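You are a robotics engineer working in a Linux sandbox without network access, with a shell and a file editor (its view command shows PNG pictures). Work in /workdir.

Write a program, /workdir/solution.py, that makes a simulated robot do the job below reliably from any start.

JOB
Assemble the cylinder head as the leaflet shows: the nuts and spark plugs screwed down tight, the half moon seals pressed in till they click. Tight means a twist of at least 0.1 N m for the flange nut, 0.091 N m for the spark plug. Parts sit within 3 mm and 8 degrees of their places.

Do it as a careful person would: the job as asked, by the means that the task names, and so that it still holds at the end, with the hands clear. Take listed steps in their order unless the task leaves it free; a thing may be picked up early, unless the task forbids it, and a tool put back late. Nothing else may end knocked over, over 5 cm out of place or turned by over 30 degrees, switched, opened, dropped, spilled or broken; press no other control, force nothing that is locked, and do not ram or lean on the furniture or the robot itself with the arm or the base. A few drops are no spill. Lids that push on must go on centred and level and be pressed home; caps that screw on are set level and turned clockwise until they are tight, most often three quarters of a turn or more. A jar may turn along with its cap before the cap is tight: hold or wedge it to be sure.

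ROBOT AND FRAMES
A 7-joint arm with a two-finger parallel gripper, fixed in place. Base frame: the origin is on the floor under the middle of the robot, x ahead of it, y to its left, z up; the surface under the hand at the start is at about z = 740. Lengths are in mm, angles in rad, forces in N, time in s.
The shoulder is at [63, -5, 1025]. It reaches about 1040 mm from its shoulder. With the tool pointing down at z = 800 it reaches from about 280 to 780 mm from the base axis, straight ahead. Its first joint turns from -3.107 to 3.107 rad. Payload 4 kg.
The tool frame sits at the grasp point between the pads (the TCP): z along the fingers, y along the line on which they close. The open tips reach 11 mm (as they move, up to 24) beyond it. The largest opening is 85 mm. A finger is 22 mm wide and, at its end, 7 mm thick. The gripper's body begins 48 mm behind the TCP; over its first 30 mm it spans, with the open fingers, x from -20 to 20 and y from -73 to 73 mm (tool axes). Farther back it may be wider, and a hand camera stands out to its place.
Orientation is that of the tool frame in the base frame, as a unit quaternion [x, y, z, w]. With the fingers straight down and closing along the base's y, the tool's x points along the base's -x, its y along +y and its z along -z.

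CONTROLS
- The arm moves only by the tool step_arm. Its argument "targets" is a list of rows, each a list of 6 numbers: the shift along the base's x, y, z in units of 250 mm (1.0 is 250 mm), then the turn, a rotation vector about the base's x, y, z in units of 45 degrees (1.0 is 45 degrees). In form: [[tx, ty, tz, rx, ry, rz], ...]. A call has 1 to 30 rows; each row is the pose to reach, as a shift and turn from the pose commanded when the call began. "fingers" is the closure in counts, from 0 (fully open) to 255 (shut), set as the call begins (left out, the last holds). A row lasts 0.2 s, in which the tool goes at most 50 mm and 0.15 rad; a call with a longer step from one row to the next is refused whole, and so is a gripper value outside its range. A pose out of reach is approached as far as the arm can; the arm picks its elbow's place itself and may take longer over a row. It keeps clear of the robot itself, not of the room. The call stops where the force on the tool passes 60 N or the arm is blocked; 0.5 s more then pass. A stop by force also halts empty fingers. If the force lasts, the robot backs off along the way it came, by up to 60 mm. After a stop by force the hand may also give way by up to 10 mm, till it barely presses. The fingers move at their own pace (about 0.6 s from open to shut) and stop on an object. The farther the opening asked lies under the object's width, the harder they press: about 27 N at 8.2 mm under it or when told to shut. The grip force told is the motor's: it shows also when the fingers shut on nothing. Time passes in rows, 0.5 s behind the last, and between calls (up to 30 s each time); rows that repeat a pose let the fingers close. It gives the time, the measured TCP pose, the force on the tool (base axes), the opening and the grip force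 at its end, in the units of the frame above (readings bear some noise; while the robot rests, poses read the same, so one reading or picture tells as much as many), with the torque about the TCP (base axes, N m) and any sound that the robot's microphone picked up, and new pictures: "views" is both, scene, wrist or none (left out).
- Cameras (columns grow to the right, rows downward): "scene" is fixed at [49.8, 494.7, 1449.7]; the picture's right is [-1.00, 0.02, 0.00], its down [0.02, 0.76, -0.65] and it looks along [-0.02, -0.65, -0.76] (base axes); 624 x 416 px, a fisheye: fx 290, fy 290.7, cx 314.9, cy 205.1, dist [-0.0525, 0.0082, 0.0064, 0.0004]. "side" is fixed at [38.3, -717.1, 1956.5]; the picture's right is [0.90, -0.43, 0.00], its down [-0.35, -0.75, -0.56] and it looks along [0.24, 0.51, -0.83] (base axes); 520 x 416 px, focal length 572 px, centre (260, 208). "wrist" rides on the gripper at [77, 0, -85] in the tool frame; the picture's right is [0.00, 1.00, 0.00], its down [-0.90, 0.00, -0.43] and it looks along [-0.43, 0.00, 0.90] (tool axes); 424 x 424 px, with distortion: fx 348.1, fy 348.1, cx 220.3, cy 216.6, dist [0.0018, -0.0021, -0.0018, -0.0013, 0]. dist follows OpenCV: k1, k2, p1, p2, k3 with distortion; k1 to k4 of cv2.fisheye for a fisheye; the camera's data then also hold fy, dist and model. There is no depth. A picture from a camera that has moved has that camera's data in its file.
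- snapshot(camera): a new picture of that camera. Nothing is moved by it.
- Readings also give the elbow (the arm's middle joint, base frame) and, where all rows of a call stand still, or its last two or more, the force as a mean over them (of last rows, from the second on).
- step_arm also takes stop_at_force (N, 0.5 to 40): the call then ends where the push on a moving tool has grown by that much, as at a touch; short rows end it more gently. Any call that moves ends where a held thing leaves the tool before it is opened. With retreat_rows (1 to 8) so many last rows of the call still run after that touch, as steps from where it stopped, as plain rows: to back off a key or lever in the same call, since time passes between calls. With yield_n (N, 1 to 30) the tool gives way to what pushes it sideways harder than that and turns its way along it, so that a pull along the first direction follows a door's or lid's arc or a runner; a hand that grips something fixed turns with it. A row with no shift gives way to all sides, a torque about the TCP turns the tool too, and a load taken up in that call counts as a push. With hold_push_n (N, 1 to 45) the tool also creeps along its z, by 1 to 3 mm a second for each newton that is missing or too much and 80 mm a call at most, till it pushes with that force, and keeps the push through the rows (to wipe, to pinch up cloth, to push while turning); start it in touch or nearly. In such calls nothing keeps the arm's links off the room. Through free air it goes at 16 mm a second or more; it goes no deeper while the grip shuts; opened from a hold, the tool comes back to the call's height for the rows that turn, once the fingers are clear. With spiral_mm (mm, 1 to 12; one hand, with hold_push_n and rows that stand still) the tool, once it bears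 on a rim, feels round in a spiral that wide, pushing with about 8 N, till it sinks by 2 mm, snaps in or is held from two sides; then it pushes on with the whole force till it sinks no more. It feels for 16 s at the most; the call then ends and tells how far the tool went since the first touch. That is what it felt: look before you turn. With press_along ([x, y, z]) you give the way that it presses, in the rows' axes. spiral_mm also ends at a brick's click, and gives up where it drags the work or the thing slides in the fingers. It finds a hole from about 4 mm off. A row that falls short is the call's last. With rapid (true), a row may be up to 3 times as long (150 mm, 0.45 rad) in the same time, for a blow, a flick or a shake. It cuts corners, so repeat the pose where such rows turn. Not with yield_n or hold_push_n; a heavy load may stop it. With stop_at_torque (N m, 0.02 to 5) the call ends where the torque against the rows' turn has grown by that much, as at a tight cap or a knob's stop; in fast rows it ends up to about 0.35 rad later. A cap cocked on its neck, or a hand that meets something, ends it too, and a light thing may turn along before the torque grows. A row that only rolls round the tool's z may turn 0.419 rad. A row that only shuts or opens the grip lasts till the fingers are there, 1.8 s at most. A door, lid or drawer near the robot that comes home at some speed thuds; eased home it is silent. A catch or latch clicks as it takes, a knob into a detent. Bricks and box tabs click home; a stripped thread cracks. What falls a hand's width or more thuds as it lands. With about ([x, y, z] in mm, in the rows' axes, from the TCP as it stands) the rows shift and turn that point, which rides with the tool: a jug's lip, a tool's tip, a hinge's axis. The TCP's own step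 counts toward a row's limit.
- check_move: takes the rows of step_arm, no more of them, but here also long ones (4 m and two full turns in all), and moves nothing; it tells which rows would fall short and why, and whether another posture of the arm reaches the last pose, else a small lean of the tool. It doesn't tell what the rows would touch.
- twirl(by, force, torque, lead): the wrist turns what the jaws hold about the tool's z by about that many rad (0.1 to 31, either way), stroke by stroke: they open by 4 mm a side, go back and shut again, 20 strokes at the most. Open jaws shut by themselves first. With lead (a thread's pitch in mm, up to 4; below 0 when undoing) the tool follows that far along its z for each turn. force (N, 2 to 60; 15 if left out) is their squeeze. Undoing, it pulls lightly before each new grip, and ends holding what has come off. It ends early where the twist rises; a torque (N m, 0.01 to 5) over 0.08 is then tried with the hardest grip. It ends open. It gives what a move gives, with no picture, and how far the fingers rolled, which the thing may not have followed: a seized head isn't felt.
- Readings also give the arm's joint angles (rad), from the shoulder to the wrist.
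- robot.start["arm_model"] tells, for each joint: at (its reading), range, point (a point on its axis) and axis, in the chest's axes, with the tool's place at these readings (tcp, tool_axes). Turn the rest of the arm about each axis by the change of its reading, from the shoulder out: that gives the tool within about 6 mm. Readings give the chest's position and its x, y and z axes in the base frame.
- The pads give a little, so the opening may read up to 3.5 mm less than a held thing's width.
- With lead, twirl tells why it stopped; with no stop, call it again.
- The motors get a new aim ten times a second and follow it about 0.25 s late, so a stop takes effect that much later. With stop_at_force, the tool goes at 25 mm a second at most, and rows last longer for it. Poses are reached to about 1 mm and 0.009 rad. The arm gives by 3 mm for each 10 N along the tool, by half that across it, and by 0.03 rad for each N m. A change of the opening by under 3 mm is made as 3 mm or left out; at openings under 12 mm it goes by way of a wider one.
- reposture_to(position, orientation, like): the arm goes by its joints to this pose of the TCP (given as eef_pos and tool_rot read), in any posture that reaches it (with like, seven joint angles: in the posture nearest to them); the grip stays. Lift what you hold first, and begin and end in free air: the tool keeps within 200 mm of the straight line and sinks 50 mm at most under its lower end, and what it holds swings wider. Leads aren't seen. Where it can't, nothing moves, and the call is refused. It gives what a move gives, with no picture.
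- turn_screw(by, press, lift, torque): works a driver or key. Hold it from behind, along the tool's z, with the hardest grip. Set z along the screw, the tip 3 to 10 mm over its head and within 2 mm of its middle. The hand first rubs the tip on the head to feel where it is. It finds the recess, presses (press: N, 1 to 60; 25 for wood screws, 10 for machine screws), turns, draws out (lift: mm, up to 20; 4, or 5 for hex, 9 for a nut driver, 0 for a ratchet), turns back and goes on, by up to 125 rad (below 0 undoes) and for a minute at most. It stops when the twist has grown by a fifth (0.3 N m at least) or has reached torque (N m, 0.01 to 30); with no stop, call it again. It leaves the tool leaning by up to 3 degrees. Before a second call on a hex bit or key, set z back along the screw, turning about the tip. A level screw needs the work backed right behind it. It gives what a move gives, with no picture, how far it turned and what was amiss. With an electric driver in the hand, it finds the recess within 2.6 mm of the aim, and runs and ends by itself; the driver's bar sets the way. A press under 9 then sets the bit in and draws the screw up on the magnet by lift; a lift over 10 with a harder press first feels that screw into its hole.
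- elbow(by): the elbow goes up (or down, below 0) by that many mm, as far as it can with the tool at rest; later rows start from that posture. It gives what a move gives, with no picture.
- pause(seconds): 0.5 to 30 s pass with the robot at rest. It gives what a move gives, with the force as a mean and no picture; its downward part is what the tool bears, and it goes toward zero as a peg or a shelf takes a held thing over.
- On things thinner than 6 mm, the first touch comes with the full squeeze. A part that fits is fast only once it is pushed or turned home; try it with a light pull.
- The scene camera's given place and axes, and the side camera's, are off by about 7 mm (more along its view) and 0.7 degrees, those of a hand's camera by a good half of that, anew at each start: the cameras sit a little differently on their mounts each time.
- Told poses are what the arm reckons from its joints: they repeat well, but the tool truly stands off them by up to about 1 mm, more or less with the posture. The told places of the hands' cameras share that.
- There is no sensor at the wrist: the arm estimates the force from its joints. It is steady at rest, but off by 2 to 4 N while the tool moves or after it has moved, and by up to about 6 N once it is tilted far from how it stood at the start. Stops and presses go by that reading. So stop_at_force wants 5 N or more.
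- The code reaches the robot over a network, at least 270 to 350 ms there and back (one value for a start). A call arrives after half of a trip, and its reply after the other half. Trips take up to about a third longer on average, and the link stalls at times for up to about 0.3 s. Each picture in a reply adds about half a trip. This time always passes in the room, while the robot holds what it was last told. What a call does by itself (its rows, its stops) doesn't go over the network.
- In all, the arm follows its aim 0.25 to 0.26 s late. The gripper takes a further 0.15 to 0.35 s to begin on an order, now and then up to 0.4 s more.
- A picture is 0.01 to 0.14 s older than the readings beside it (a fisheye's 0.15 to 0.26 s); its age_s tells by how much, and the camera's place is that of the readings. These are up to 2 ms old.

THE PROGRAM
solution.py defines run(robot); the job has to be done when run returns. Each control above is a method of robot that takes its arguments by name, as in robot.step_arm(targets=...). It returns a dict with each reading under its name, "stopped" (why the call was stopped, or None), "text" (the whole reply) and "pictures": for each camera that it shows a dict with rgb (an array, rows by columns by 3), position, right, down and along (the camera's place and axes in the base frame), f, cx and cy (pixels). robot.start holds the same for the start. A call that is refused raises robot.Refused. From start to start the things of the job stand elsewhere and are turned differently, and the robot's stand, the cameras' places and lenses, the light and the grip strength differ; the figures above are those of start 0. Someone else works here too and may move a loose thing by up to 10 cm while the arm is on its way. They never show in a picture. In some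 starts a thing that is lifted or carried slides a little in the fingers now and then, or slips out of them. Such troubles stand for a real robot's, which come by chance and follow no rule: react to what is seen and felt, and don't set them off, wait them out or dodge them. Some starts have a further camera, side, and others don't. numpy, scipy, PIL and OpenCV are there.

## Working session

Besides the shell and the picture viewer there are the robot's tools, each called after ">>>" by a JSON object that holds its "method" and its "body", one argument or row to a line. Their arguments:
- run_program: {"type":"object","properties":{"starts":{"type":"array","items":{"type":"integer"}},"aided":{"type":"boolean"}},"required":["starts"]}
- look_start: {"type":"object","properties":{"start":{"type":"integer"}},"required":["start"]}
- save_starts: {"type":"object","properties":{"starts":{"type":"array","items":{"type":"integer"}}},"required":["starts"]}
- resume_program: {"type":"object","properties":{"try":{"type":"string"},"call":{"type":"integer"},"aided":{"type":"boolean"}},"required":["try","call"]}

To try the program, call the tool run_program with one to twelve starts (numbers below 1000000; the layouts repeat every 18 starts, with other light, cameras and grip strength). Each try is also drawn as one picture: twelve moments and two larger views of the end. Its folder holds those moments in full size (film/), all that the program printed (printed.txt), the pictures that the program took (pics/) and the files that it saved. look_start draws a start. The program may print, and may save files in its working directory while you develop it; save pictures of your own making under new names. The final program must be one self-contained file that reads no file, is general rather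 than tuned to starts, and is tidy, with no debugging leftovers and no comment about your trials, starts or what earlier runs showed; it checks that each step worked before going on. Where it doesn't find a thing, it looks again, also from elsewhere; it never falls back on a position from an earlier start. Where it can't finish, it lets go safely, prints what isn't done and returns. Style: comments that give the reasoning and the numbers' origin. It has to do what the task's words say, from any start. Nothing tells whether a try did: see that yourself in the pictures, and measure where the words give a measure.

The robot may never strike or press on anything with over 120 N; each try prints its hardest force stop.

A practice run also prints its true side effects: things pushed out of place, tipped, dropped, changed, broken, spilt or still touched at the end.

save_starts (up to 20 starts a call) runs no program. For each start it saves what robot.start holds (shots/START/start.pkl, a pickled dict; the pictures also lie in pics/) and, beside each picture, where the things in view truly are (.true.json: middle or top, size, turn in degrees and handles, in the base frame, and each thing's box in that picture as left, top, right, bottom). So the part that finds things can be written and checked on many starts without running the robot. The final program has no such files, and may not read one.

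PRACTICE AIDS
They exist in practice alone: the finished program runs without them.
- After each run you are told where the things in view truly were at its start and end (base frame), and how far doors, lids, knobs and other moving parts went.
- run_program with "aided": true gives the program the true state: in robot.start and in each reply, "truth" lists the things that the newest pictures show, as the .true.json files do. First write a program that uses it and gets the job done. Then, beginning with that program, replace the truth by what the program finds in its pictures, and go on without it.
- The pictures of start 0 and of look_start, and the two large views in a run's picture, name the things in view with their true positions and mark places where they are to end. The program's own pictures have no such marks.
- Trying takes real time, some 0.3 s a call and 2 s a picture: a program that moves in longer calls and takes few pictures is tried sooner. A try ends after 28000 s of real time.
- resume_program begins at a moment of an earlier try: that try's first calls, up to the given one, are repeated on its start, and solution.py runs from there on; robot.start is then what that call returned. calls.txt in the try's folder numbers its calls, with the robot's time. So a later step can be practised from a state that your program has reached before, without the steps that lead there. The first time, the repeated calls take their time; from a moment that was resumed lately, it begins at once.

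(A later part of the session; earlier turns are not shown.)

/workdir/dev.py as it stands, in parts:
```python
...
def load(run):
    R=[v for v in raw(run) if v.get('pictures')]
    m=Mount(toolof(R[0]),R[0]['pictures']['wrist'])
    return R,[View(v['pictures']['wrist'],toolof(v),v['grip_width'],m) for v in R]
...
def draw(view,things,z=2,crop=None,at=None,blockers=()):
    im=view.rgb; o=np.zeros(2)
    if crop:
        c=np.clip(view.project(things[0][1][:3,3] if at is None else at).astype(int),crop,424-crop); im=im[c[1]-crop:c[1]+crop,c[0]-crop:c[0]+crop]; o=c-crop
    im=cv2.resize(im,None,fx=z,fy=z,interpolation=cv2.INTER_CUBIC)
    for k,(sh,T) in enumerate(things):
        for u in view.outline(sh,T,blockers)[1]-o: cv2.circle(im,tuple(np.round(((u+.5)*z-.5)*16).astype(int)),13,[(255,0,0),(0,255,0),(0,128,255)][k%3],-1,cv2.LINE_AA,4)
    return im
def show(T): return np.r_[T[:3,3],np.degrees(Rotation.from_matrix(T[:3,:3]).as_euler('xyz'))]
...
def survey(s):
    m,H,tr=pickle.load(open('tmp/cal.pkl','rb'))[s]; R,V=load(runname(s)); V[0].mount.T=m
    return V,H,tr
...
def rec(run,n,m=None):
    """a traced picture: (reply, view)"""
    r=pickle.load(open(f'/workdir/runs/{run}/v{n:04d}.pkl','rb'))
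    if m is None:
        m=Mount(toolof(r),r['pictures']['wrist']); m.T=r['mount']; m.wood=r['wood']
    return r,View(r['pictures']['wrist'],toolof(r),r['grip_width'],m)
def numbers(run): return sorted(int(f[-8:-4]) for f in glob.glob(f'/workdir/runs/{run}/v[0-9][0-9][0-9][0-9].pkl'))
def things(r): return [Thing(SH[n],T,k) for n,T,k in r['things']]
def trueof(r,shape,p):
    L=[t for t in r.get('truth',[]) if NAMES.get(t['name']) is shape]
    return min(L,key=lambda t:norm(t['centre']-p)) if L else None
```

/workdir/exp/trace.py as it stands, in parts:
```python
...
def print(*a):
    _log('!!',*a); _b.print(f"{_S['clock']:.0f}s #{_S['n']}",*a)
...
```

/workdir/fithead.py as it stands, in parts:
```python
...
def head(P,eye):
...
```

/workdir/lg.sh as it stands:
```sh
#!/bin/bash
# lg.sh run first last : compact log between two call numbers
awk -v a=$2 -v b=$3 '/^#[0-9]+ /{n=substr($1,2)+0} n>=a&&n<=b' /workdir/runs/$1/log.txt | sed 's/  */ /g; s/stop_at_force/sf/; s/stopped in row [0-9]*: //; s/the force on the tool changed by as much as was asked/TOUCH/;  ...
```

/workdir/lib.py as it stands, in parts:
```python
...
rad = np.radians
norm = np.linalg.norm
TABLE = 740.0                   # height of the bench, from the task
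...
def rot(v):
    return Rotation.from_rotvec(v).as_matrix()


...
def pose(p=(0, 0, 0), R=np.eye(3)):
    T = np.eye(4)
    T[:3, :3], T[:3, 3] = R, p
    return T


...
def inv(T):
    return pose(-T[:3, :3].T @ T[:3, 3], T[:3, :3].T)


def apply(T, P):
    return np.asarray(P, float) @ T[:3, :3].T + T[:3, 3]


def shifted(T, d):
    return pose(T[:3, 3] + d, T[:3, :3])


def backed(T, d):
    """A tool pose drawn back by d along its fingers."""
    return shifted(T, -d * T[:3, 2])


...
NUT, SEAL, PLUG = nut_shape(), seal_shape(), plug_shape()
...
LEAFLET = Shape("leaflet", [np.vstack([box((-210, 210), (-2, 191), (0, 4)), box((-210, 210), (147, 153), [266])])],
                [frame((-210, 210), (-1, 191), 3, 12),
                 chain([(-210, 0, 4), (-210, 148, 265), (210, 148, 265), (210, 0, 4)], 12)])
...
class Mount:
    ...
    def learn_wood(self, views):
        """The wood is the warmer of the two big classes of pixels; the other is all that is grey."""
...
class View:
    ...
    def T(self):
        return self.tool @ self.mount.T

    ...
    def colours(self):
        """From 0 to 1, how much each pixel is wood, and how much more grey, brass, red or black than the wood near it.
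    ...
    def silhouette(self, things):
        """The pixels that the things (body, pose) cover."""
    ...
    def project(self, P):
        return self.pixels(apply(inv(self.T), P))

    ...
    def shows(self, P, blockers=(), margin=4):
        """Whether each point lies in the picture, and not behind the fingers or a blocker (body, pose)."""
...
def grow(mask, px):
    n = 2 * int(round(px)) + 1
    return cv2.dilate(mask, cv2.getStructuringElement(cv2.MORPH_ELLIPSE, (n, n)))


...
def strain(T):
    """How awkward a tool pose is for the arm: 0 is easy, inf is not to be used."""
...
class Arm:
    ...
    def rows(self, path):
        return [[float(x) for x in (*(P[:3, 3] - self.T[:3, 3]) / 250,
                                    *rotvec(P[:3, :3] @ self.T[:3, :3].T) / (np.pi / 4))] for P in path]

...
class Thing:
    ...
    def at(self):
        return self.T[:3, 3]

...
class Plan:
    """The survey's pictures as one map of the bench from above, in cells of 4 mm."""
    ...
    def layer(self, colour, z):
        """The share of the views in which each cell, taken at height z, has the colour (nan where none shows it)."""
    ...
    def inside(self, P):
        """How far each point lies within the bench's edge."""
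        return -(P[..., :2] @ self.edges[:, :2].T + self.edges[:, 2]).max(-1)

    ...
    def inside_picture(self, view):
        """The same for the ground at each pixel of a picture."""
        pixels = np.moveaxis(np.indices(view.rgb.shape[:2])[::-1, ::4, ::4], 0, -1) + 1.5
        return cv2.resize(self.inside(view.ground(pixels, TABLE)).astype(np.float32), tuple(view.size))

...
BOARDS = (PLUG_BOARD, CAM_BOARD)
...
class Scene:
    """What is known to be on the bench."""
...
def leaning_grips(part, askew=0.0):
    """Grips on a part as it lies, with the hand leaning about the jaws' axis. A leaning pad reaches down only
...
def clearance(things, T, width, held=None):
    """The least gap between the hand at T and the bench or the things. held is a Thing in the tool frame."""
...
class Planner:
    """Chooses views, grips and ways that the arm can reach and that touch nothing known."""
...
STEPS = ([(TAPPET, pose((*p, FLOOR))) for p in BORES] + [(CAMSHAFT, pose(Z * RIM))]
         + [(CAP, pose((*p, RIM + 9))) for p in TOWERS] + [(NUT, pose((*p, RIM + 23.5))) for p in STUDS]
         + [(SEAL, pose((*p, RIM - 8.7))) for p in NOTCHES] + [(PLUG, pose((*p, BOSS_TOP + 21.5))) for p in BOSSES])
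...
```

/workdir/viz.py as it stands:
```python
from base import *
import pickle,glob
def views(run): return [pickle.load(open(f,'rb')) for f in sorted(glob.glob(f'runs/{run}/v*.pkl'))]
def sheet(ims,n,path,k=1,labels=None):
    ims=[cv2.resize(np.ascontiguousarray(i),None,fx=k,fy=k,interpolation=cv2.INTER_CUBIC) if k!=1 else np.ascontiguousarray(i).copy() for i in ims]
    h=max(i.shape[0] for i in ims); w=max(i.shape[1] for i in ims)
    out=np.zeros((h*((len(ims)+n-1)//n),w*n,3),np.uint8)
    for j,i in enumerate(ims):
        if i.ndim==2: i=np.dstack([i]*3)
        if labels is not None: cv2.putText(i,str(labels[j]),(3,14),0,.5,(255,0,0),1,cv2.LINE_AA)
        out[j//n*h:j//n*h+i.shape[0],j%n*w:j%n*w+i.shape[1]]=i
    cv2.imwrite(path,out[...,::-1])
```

View /workdir/tmp/a.png

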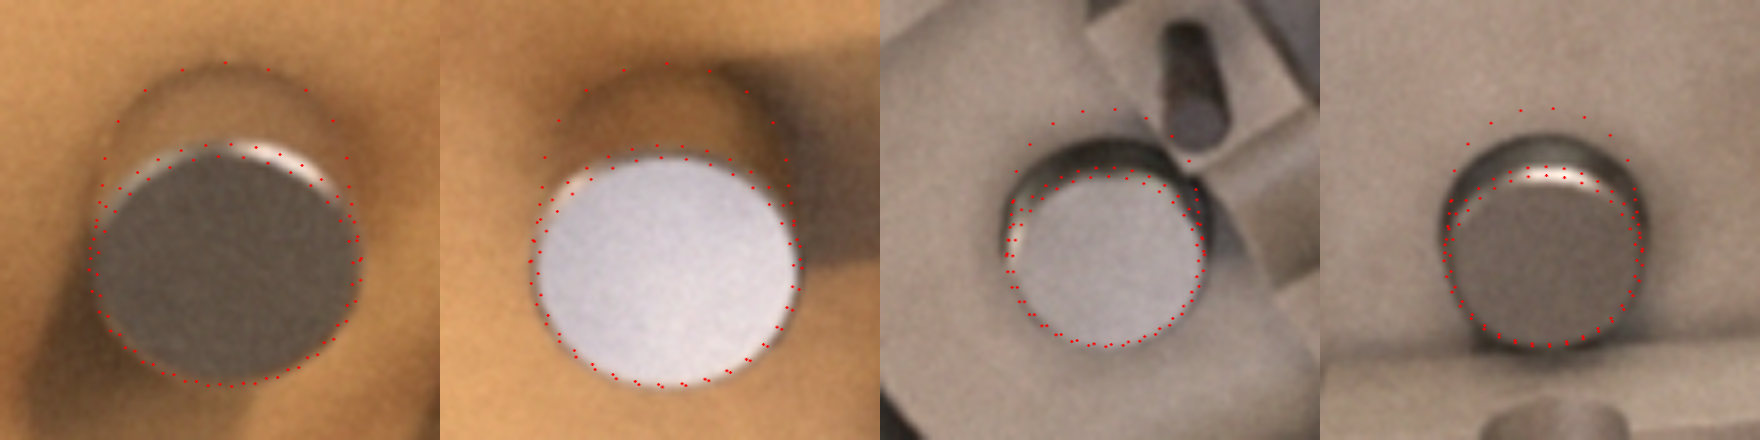

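```bash
cd /workdir && for f in runs/01[13]_start*/log.txt; do grep -B1 "twirl" $f | grep "set_in" | sed 's/  */ /g; s/\[ /[/g; s/.*} \[//; s/\].* w / /; s/ stopped.*//; s/ mean.*//' | awk '$4<14 && $4>12 {printf "(%s %s %s) ",$1,$2,$3}'; echo; done; python - <<'E'
from dev import *
ims=[]
for run,ns,p in (('013_start1',(190,191),(470,-601,747)),('013_start16',(186,187),(626,327,745))):
  for n in numbers(run):
    if ns[0]-1<=n<=ns[1]+1 and len(ims)<(2 if run=='013_start1' else 4):
        r,v=rec(run,n); t=min(things(r),key=lambda t:norm(t.at-p))
        if 'find' not in r['tag']: continue
        print(run,n,show(t.T),t.merit,trueof(r,NUT,np.array(p)))
        ims.append(draw(v,[(NUT,t.T)],z=2 if len(ims)>1 else 5,crop=110 if len(ims)>1 else 44))
cv2.imwrite('tmp/a.png',np.hstack(ims)[:,:,::-1])
E
```

```text
(-74.2 -24.4 127.6) (-75.1 25.1 126.8) (75. -25.2 127.5) (75.3 25.2 125.3) 
(-74.4 -25.1 127.6) (-74.8 25.2 127.6) (75.1 -24.5 128.3) (75.1 24.8 128.5) 
(-74.9 -25.4 128.) (-75. 25.1 127.9) 
(-75.1 -24.7 129.2) (-74.6 25.1 127.3) 
(-74.6 -24.6 127.2) (-74.9 25.4 128.8) (75.5 -25. 128.6) (75.1 24.4 128.4) 

(-75. -24.6 129.6) (-74. 25. 127.4) (76.3 -25.1 127.1) 
(-75.2 -25.1 127.7) (-75.3 25.1 126.1) (74.9 -25.1 127.7) 
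(-74.6 -25.3 127.9) (-75.1 24.9 127.3) (74.7 -24.6 128.1) (74.9 25.2 127.9) 
(-74.9 -24.8 127.2) (-75. 24.9 127.2) (74.4 -26. 130.1) (75. 24.9 127.1) 

(-75.3 -24.7 127.4) (-75. 25.6 127.3) (75.6 -24.6 126.5) (74.8 24.9 128.1) 
013_start1 191 [ 468.81 -598.82  747.2    99.03    5.96  -10.34] 0.36 {'name': 'flange nut', 'centre': [470.0, -601.0, 747.0], 'size': [17.0, 17.0, 11.0], 'yaw': -14.0, 'tilt': 96, 'foot_top_z': [736.0, 759.0]}
013_start1 192 [ 468.81 -598.82  747.2    99.03    5.96  -10.34] 0.36 {'name': 'flange nut', 'centre': [470.0, -601.0, 747.0], 'size': [17.0, 17.0, 11.0], 'yaw': -14.0, 'tilt': 96, 'foot_top_z': [736.0, 759.0]}
013_start16 187 [626.62 326.52 745.86  -0.     0.    34.55] 0.36 {'name': 'flange nut', 'centre': [626.0, 327.0, 745.0], 'size': [17.0, 17.0, 11.0], 'yaw': -56.0, 'tilt': 0, 'foot_top_z': [740.0, 751.0]}
013_start16 188 [626.62 326.52 745.86  -0.     0.    34.55] 0.36 {'name': 'flange nut', 'centre': [626.0, 327.0, 745.0], 'size': [17.0, 17.0, 11.0], 'yaw': -56.0, 'tilt': 0, 'foot_top_z': [740.0, 751.0]}
```

View /workdir/tmp/a.png

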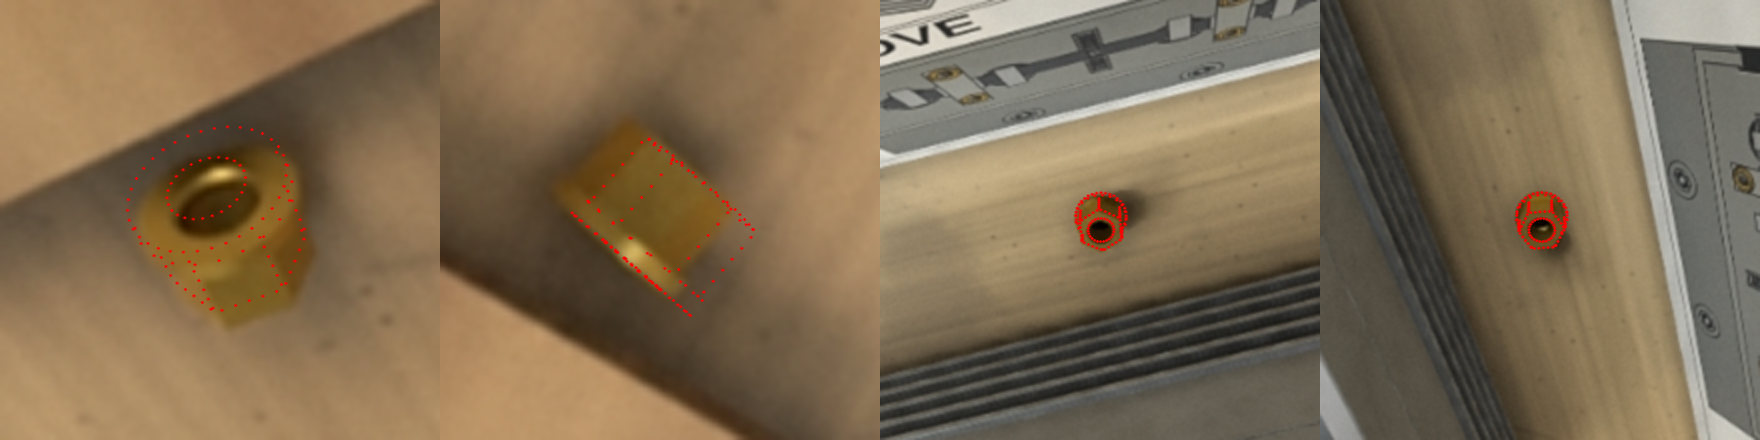

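```bash
cd /workdir && cat >> dev.py <<'E'
def replay(run,n):
    """the scene as the program knew it at picture n: (reply, view, scene, planner)"""
    r,v=rec(run,n); th=things(r)
    p=Plan.__new__(Plan); p.views=[]; p.cells=np.moveaxis(np.indices(p.SIZE),0,-1)*p.CELL+p.CORNER
    p.edges,p.__dict__['bare']=pickle.load(open(f'/workdir/runs/{run}/plan.pkl','rb'))
    sc=Scene(p,th[0]); k=1
    while k<len(th) and k<=len(STEPS) and th[k].shape is STEPS[k-1][0] and norm(apply(th[0].T,STEPS[k-1][1][:3,3])-th[k].at)<4: sc.fitted.append(STEPS[k-1]); k+=1
    sc.furniture=[t for t in th[k:] if t.shape in (LEAFLET,*BOARDS)]; sc.loose=[t for t in th[k:] if t not in sc.furniture]
    return r,v,sc,Planner(sc,v.mount)
E
cat > exp/t15.py <<'E'
import sys; sys.path.insert(0,'/workdir')
from dev import *
r,v,sc,pl=replay('013_start16',188)
part=min(sc.loose,key=lambda t:norm(t.at-(626,327,745)))
print(show(inv(sc.head.T)@part.T),[(t.shape.name,show(inv(t.T)@part.T)) for t in sc.furniture[:1]])
th=sc.things([part]); rows=[]
for ask in rad([-30,-20,-10,0,10,20,30]):
    for g in leaning_grips(part,ask):
        if g.opening>g.width+22*abs(ask)+10.5: continue
        c=clearance(th,g.T,g.opening)
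        rows.append((c,ask,g))
rows.sort(key=lambda r:-r[0])
for c,ask,g in rows[:8]:
    print(round(c,1),round(np.degrees(ask)),show(inv(sc.head.T)@g.T),'strain',round(strain(g.T),2),round(strain(backed(g.T,45)),2),[(t.shape.name[:7],round(clearance([t],shifted(g.T,Z*0),g.opening),1)) for t in th if clearance([t],g.T,g.opening)<c+.01][:2])
E
python exp/t15.py
```

```text
[48.41 91.07  6.    0.01  0.   78.46] [('leaflet', array([ 86.12, -40.28,   5.93,   0.  ,   0.  ,  80.67]))]
0.9 -20 [ 45.3   96.82  29.78 179.99 -16.   -61.54] strain 0.85 inf [('leaflet', np.float64(0.9))]
0.9 -20 [ 45.3   96.82  29.78 179.99 -16.   -61.54] strain 0.85 inf [('leaflet', np.float64(0.9))]
0.5 -10 [ 44.35  96.19  29.78 179.99 -16.   -51.54] strain 0.4 0.37 [('cylinde', np.float64(0.5))]
0.5 -10 [ 44.35  96.19  29.78 179.99 -16.   -51.54] strain 0.4 0.37 [('cylinde', np.float64(0.5))]
-0.0 -20 [ 47.28  93.16  29.77 179.99 -16.   -61.54] strain 0.86 inf [('cylinde', np.float64(-0.0))]
-0.0 -20 [ 47.28  93.16  29.77 179.99 -16.   -61.54] strain 0.86 inf [('cylinde', np.float64(-0.0))]
-0.9 -20 [ 48.77  90.41  29.77 179.99 -16.   -61.54] strain 0.86 inf [('cylinde', np.float64(-0.9))]
-0.9 -20 [ 48.77  90.41  29.77 179.99 -16.   -61.54] strain 0.86 inf [('cylinde', np.float64(-0.9))]
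```

```bash
cd /workdir && python - <<'E'
from dev import *
run='013_start6'; p=np.array([150,383,749.]); L=[]
for n in numbers(run):
    if n<290:
        r,v=rec(run,n)
        if v.shows(p[None],margin=45)[0]: L.append((n,r['tag'],norm(v.T[:3,3]-p)))
print([(n,t[:22],int(d)) for n,t,d in L])
ims=[];ms=[]
r,v,sc,pl=replay(run,259)
print('inside',sc.plan.inside(p))
for n in [L[0][0],L[1][0],L[-2][0],L[-1][0]]:
    r,v=rec(run,n); v.mount.wood=sc and rec(run,259)[0]['wood']
    ims.append(draw(v,[(SEAL,pose(p,rot(Z*rad(64))))][:0],z=4,crop=45,at=p))
    c=np.clip(v.project(p).astype(int),45,424-45); g=np.dstack([v.colours['grey'],v.colours['black'],sc.plan.inside_picture(v)>9])[c[1]-45:c[1]+45,c[0]-45:c[0]+45]
    ms.append(cv2.resize((g*255).astype(np.uint8),None,fx=4,fy=4,interpolation=0))
cv2.imwrite('tmp/a.png',np.vstack([np.hstack(ims),np.hstack(ms)])[:,:,::-1])
E
./lg.sh 013_start6 234 262 230 | grep -v "^#\|fit fit\|scan"
```

```text
[(6, 'look_from_above<sweep<', 469), (7, 'look_from_above<sweep<', 447), (109, 'go<look<measure_head', 514), (172, 'go<look<measure_head', 537), (234, 'look_from_above<sweep<', 403), (235, 'look_from_above<sweep<', 401), (248, 'look_from_above<sweep<', 429), (249, 'look_from_above<sweep<', 382), (263, 'look_from_above<sweep<', 404), (264, 'look_from_above<sweep<', 401), (277, 'look_from_above<sweep<', 428), (278, 'look_from_above<sweep<', 381)]
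inside 218.68677656672625
 seek: None
 seek: None
 mark_change: None
 seek: None
 seek: None
 mark_change: None
!! Trying again: no half moon seal is to be found.
```

View /workdir/tmp/a.png

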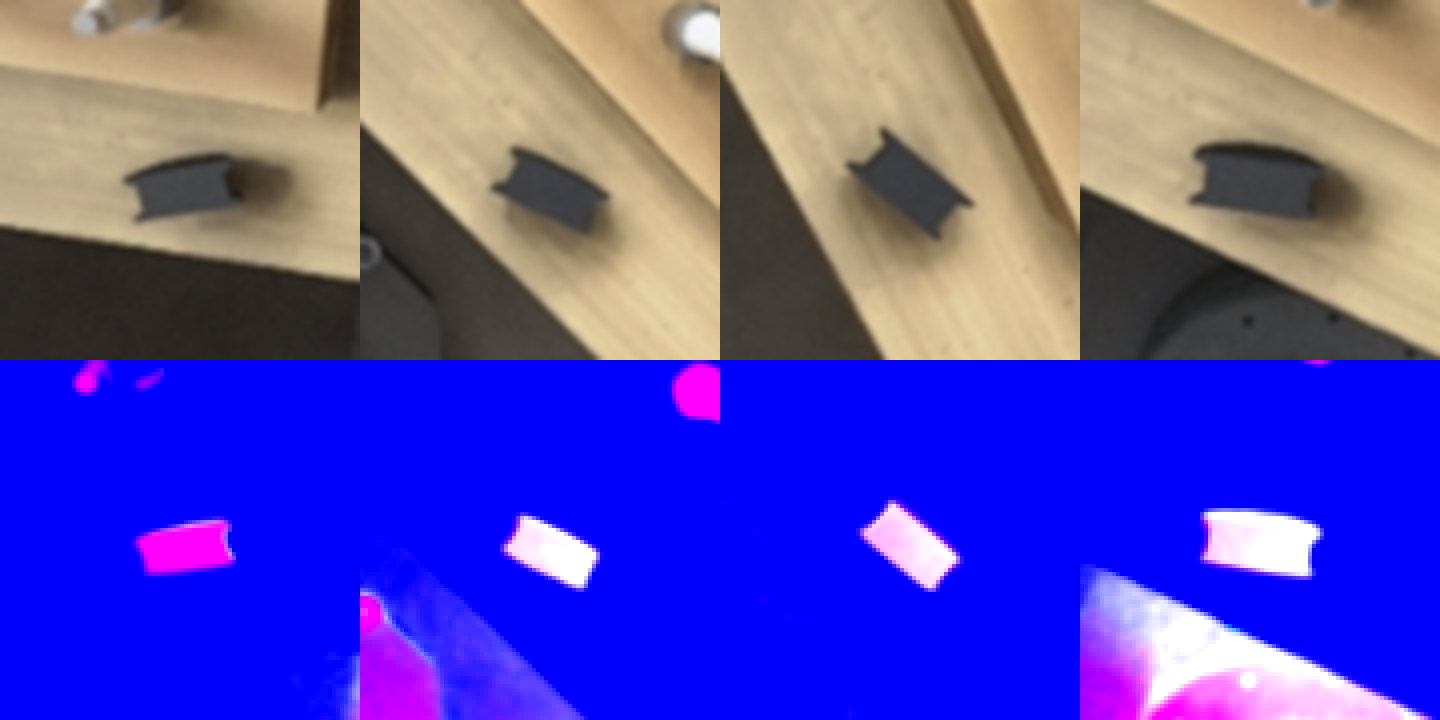

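```bash
cd /workdir && cat > exp/t16.py <<'E'
import sys; sys.path.insert(0,'/workdir')
from dev import *
r,v,sc,pl=replay('013_start6',259)
print([(t.shape.name,t.at.round(),round(t.merit,2)) for t in sc.loose])
ims=[]
for s in range(18):
    V,H,tr=survey(s); V[0].mount.learn_wood(V[1:7]); p=Plan(V[1:12])
    rgb=np.zeros((*p.SIZE,3)); cnt=np.zeros(p.SIZE)
    for view in p.views:
        uv=view.project(np.dstack([p.cells,np.full(p.SIZE,TABLE)])).astype(np.float32)
        free=cv2.remap(1-grow(view.silhouette([(view.fingers,view.tool)]),8),uv,None,0)
        rgb+=free[...,None]*cv2.remap(view.rgb,uv,None,1); cnt+=free
    im=(rgb/np.maximum(cnt,1)[...,None]).astype(np.uint8)
    im[abs(p.inside(p.cells))<3]=(255,0,0)
    w=np.nan_to_num(p.layer('wood',TABLE))>0.7; im[w&(np.indices(p.SIZE).sum(0)%4==0)]=(0,255,0)
    im=cv2.resize(im[::-1,::-1][20:330],None,fx=.6,fy=.6,interpolation=cv2.INTER_AREA); cv2.putText(im,str(s),(3,15),0,.5,(255,255,255)); ims.append(im)
cv2.imwrite('tmp/a.png',np.vstack([np.hstack(ims[i:i+6]) for i in (0,6,12)])[:,:,::-1])
E
python exp/t16.py
```

```text
[('tappet', array([-70., 729., 752.]), np.float64(0.32)), ('spark plug', array([137., 484., 783.]), np.float64(0.47)), ('tappet', array([147., 381., 757.]), np.float64(0.52)), ('spark plug', array([187., 435., 783.]), np.float64(0.49)), ('spark plug', array([ 622., -129.,  747.]), np.float64(0.58)), ('tappet', array([294., 186., 750.]), np.float64(0.36)), ('bearing cap', array([285.,  66., 755.]), np.float64(0.33)), ('bearing cap', array([307., 141., 749.]), np.float64(0.44)), ('tappet', array([366.,   6., 755.]), np.float64(0.37)), ('tappet', array([316., 165., 753.]), np.float64(0.54)), ('bearing cap', array([265., 220., 751.]), np.float64(0.32)), ('spark plug', array([646., 512., 749.]),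 np.float64(0.47))]
```

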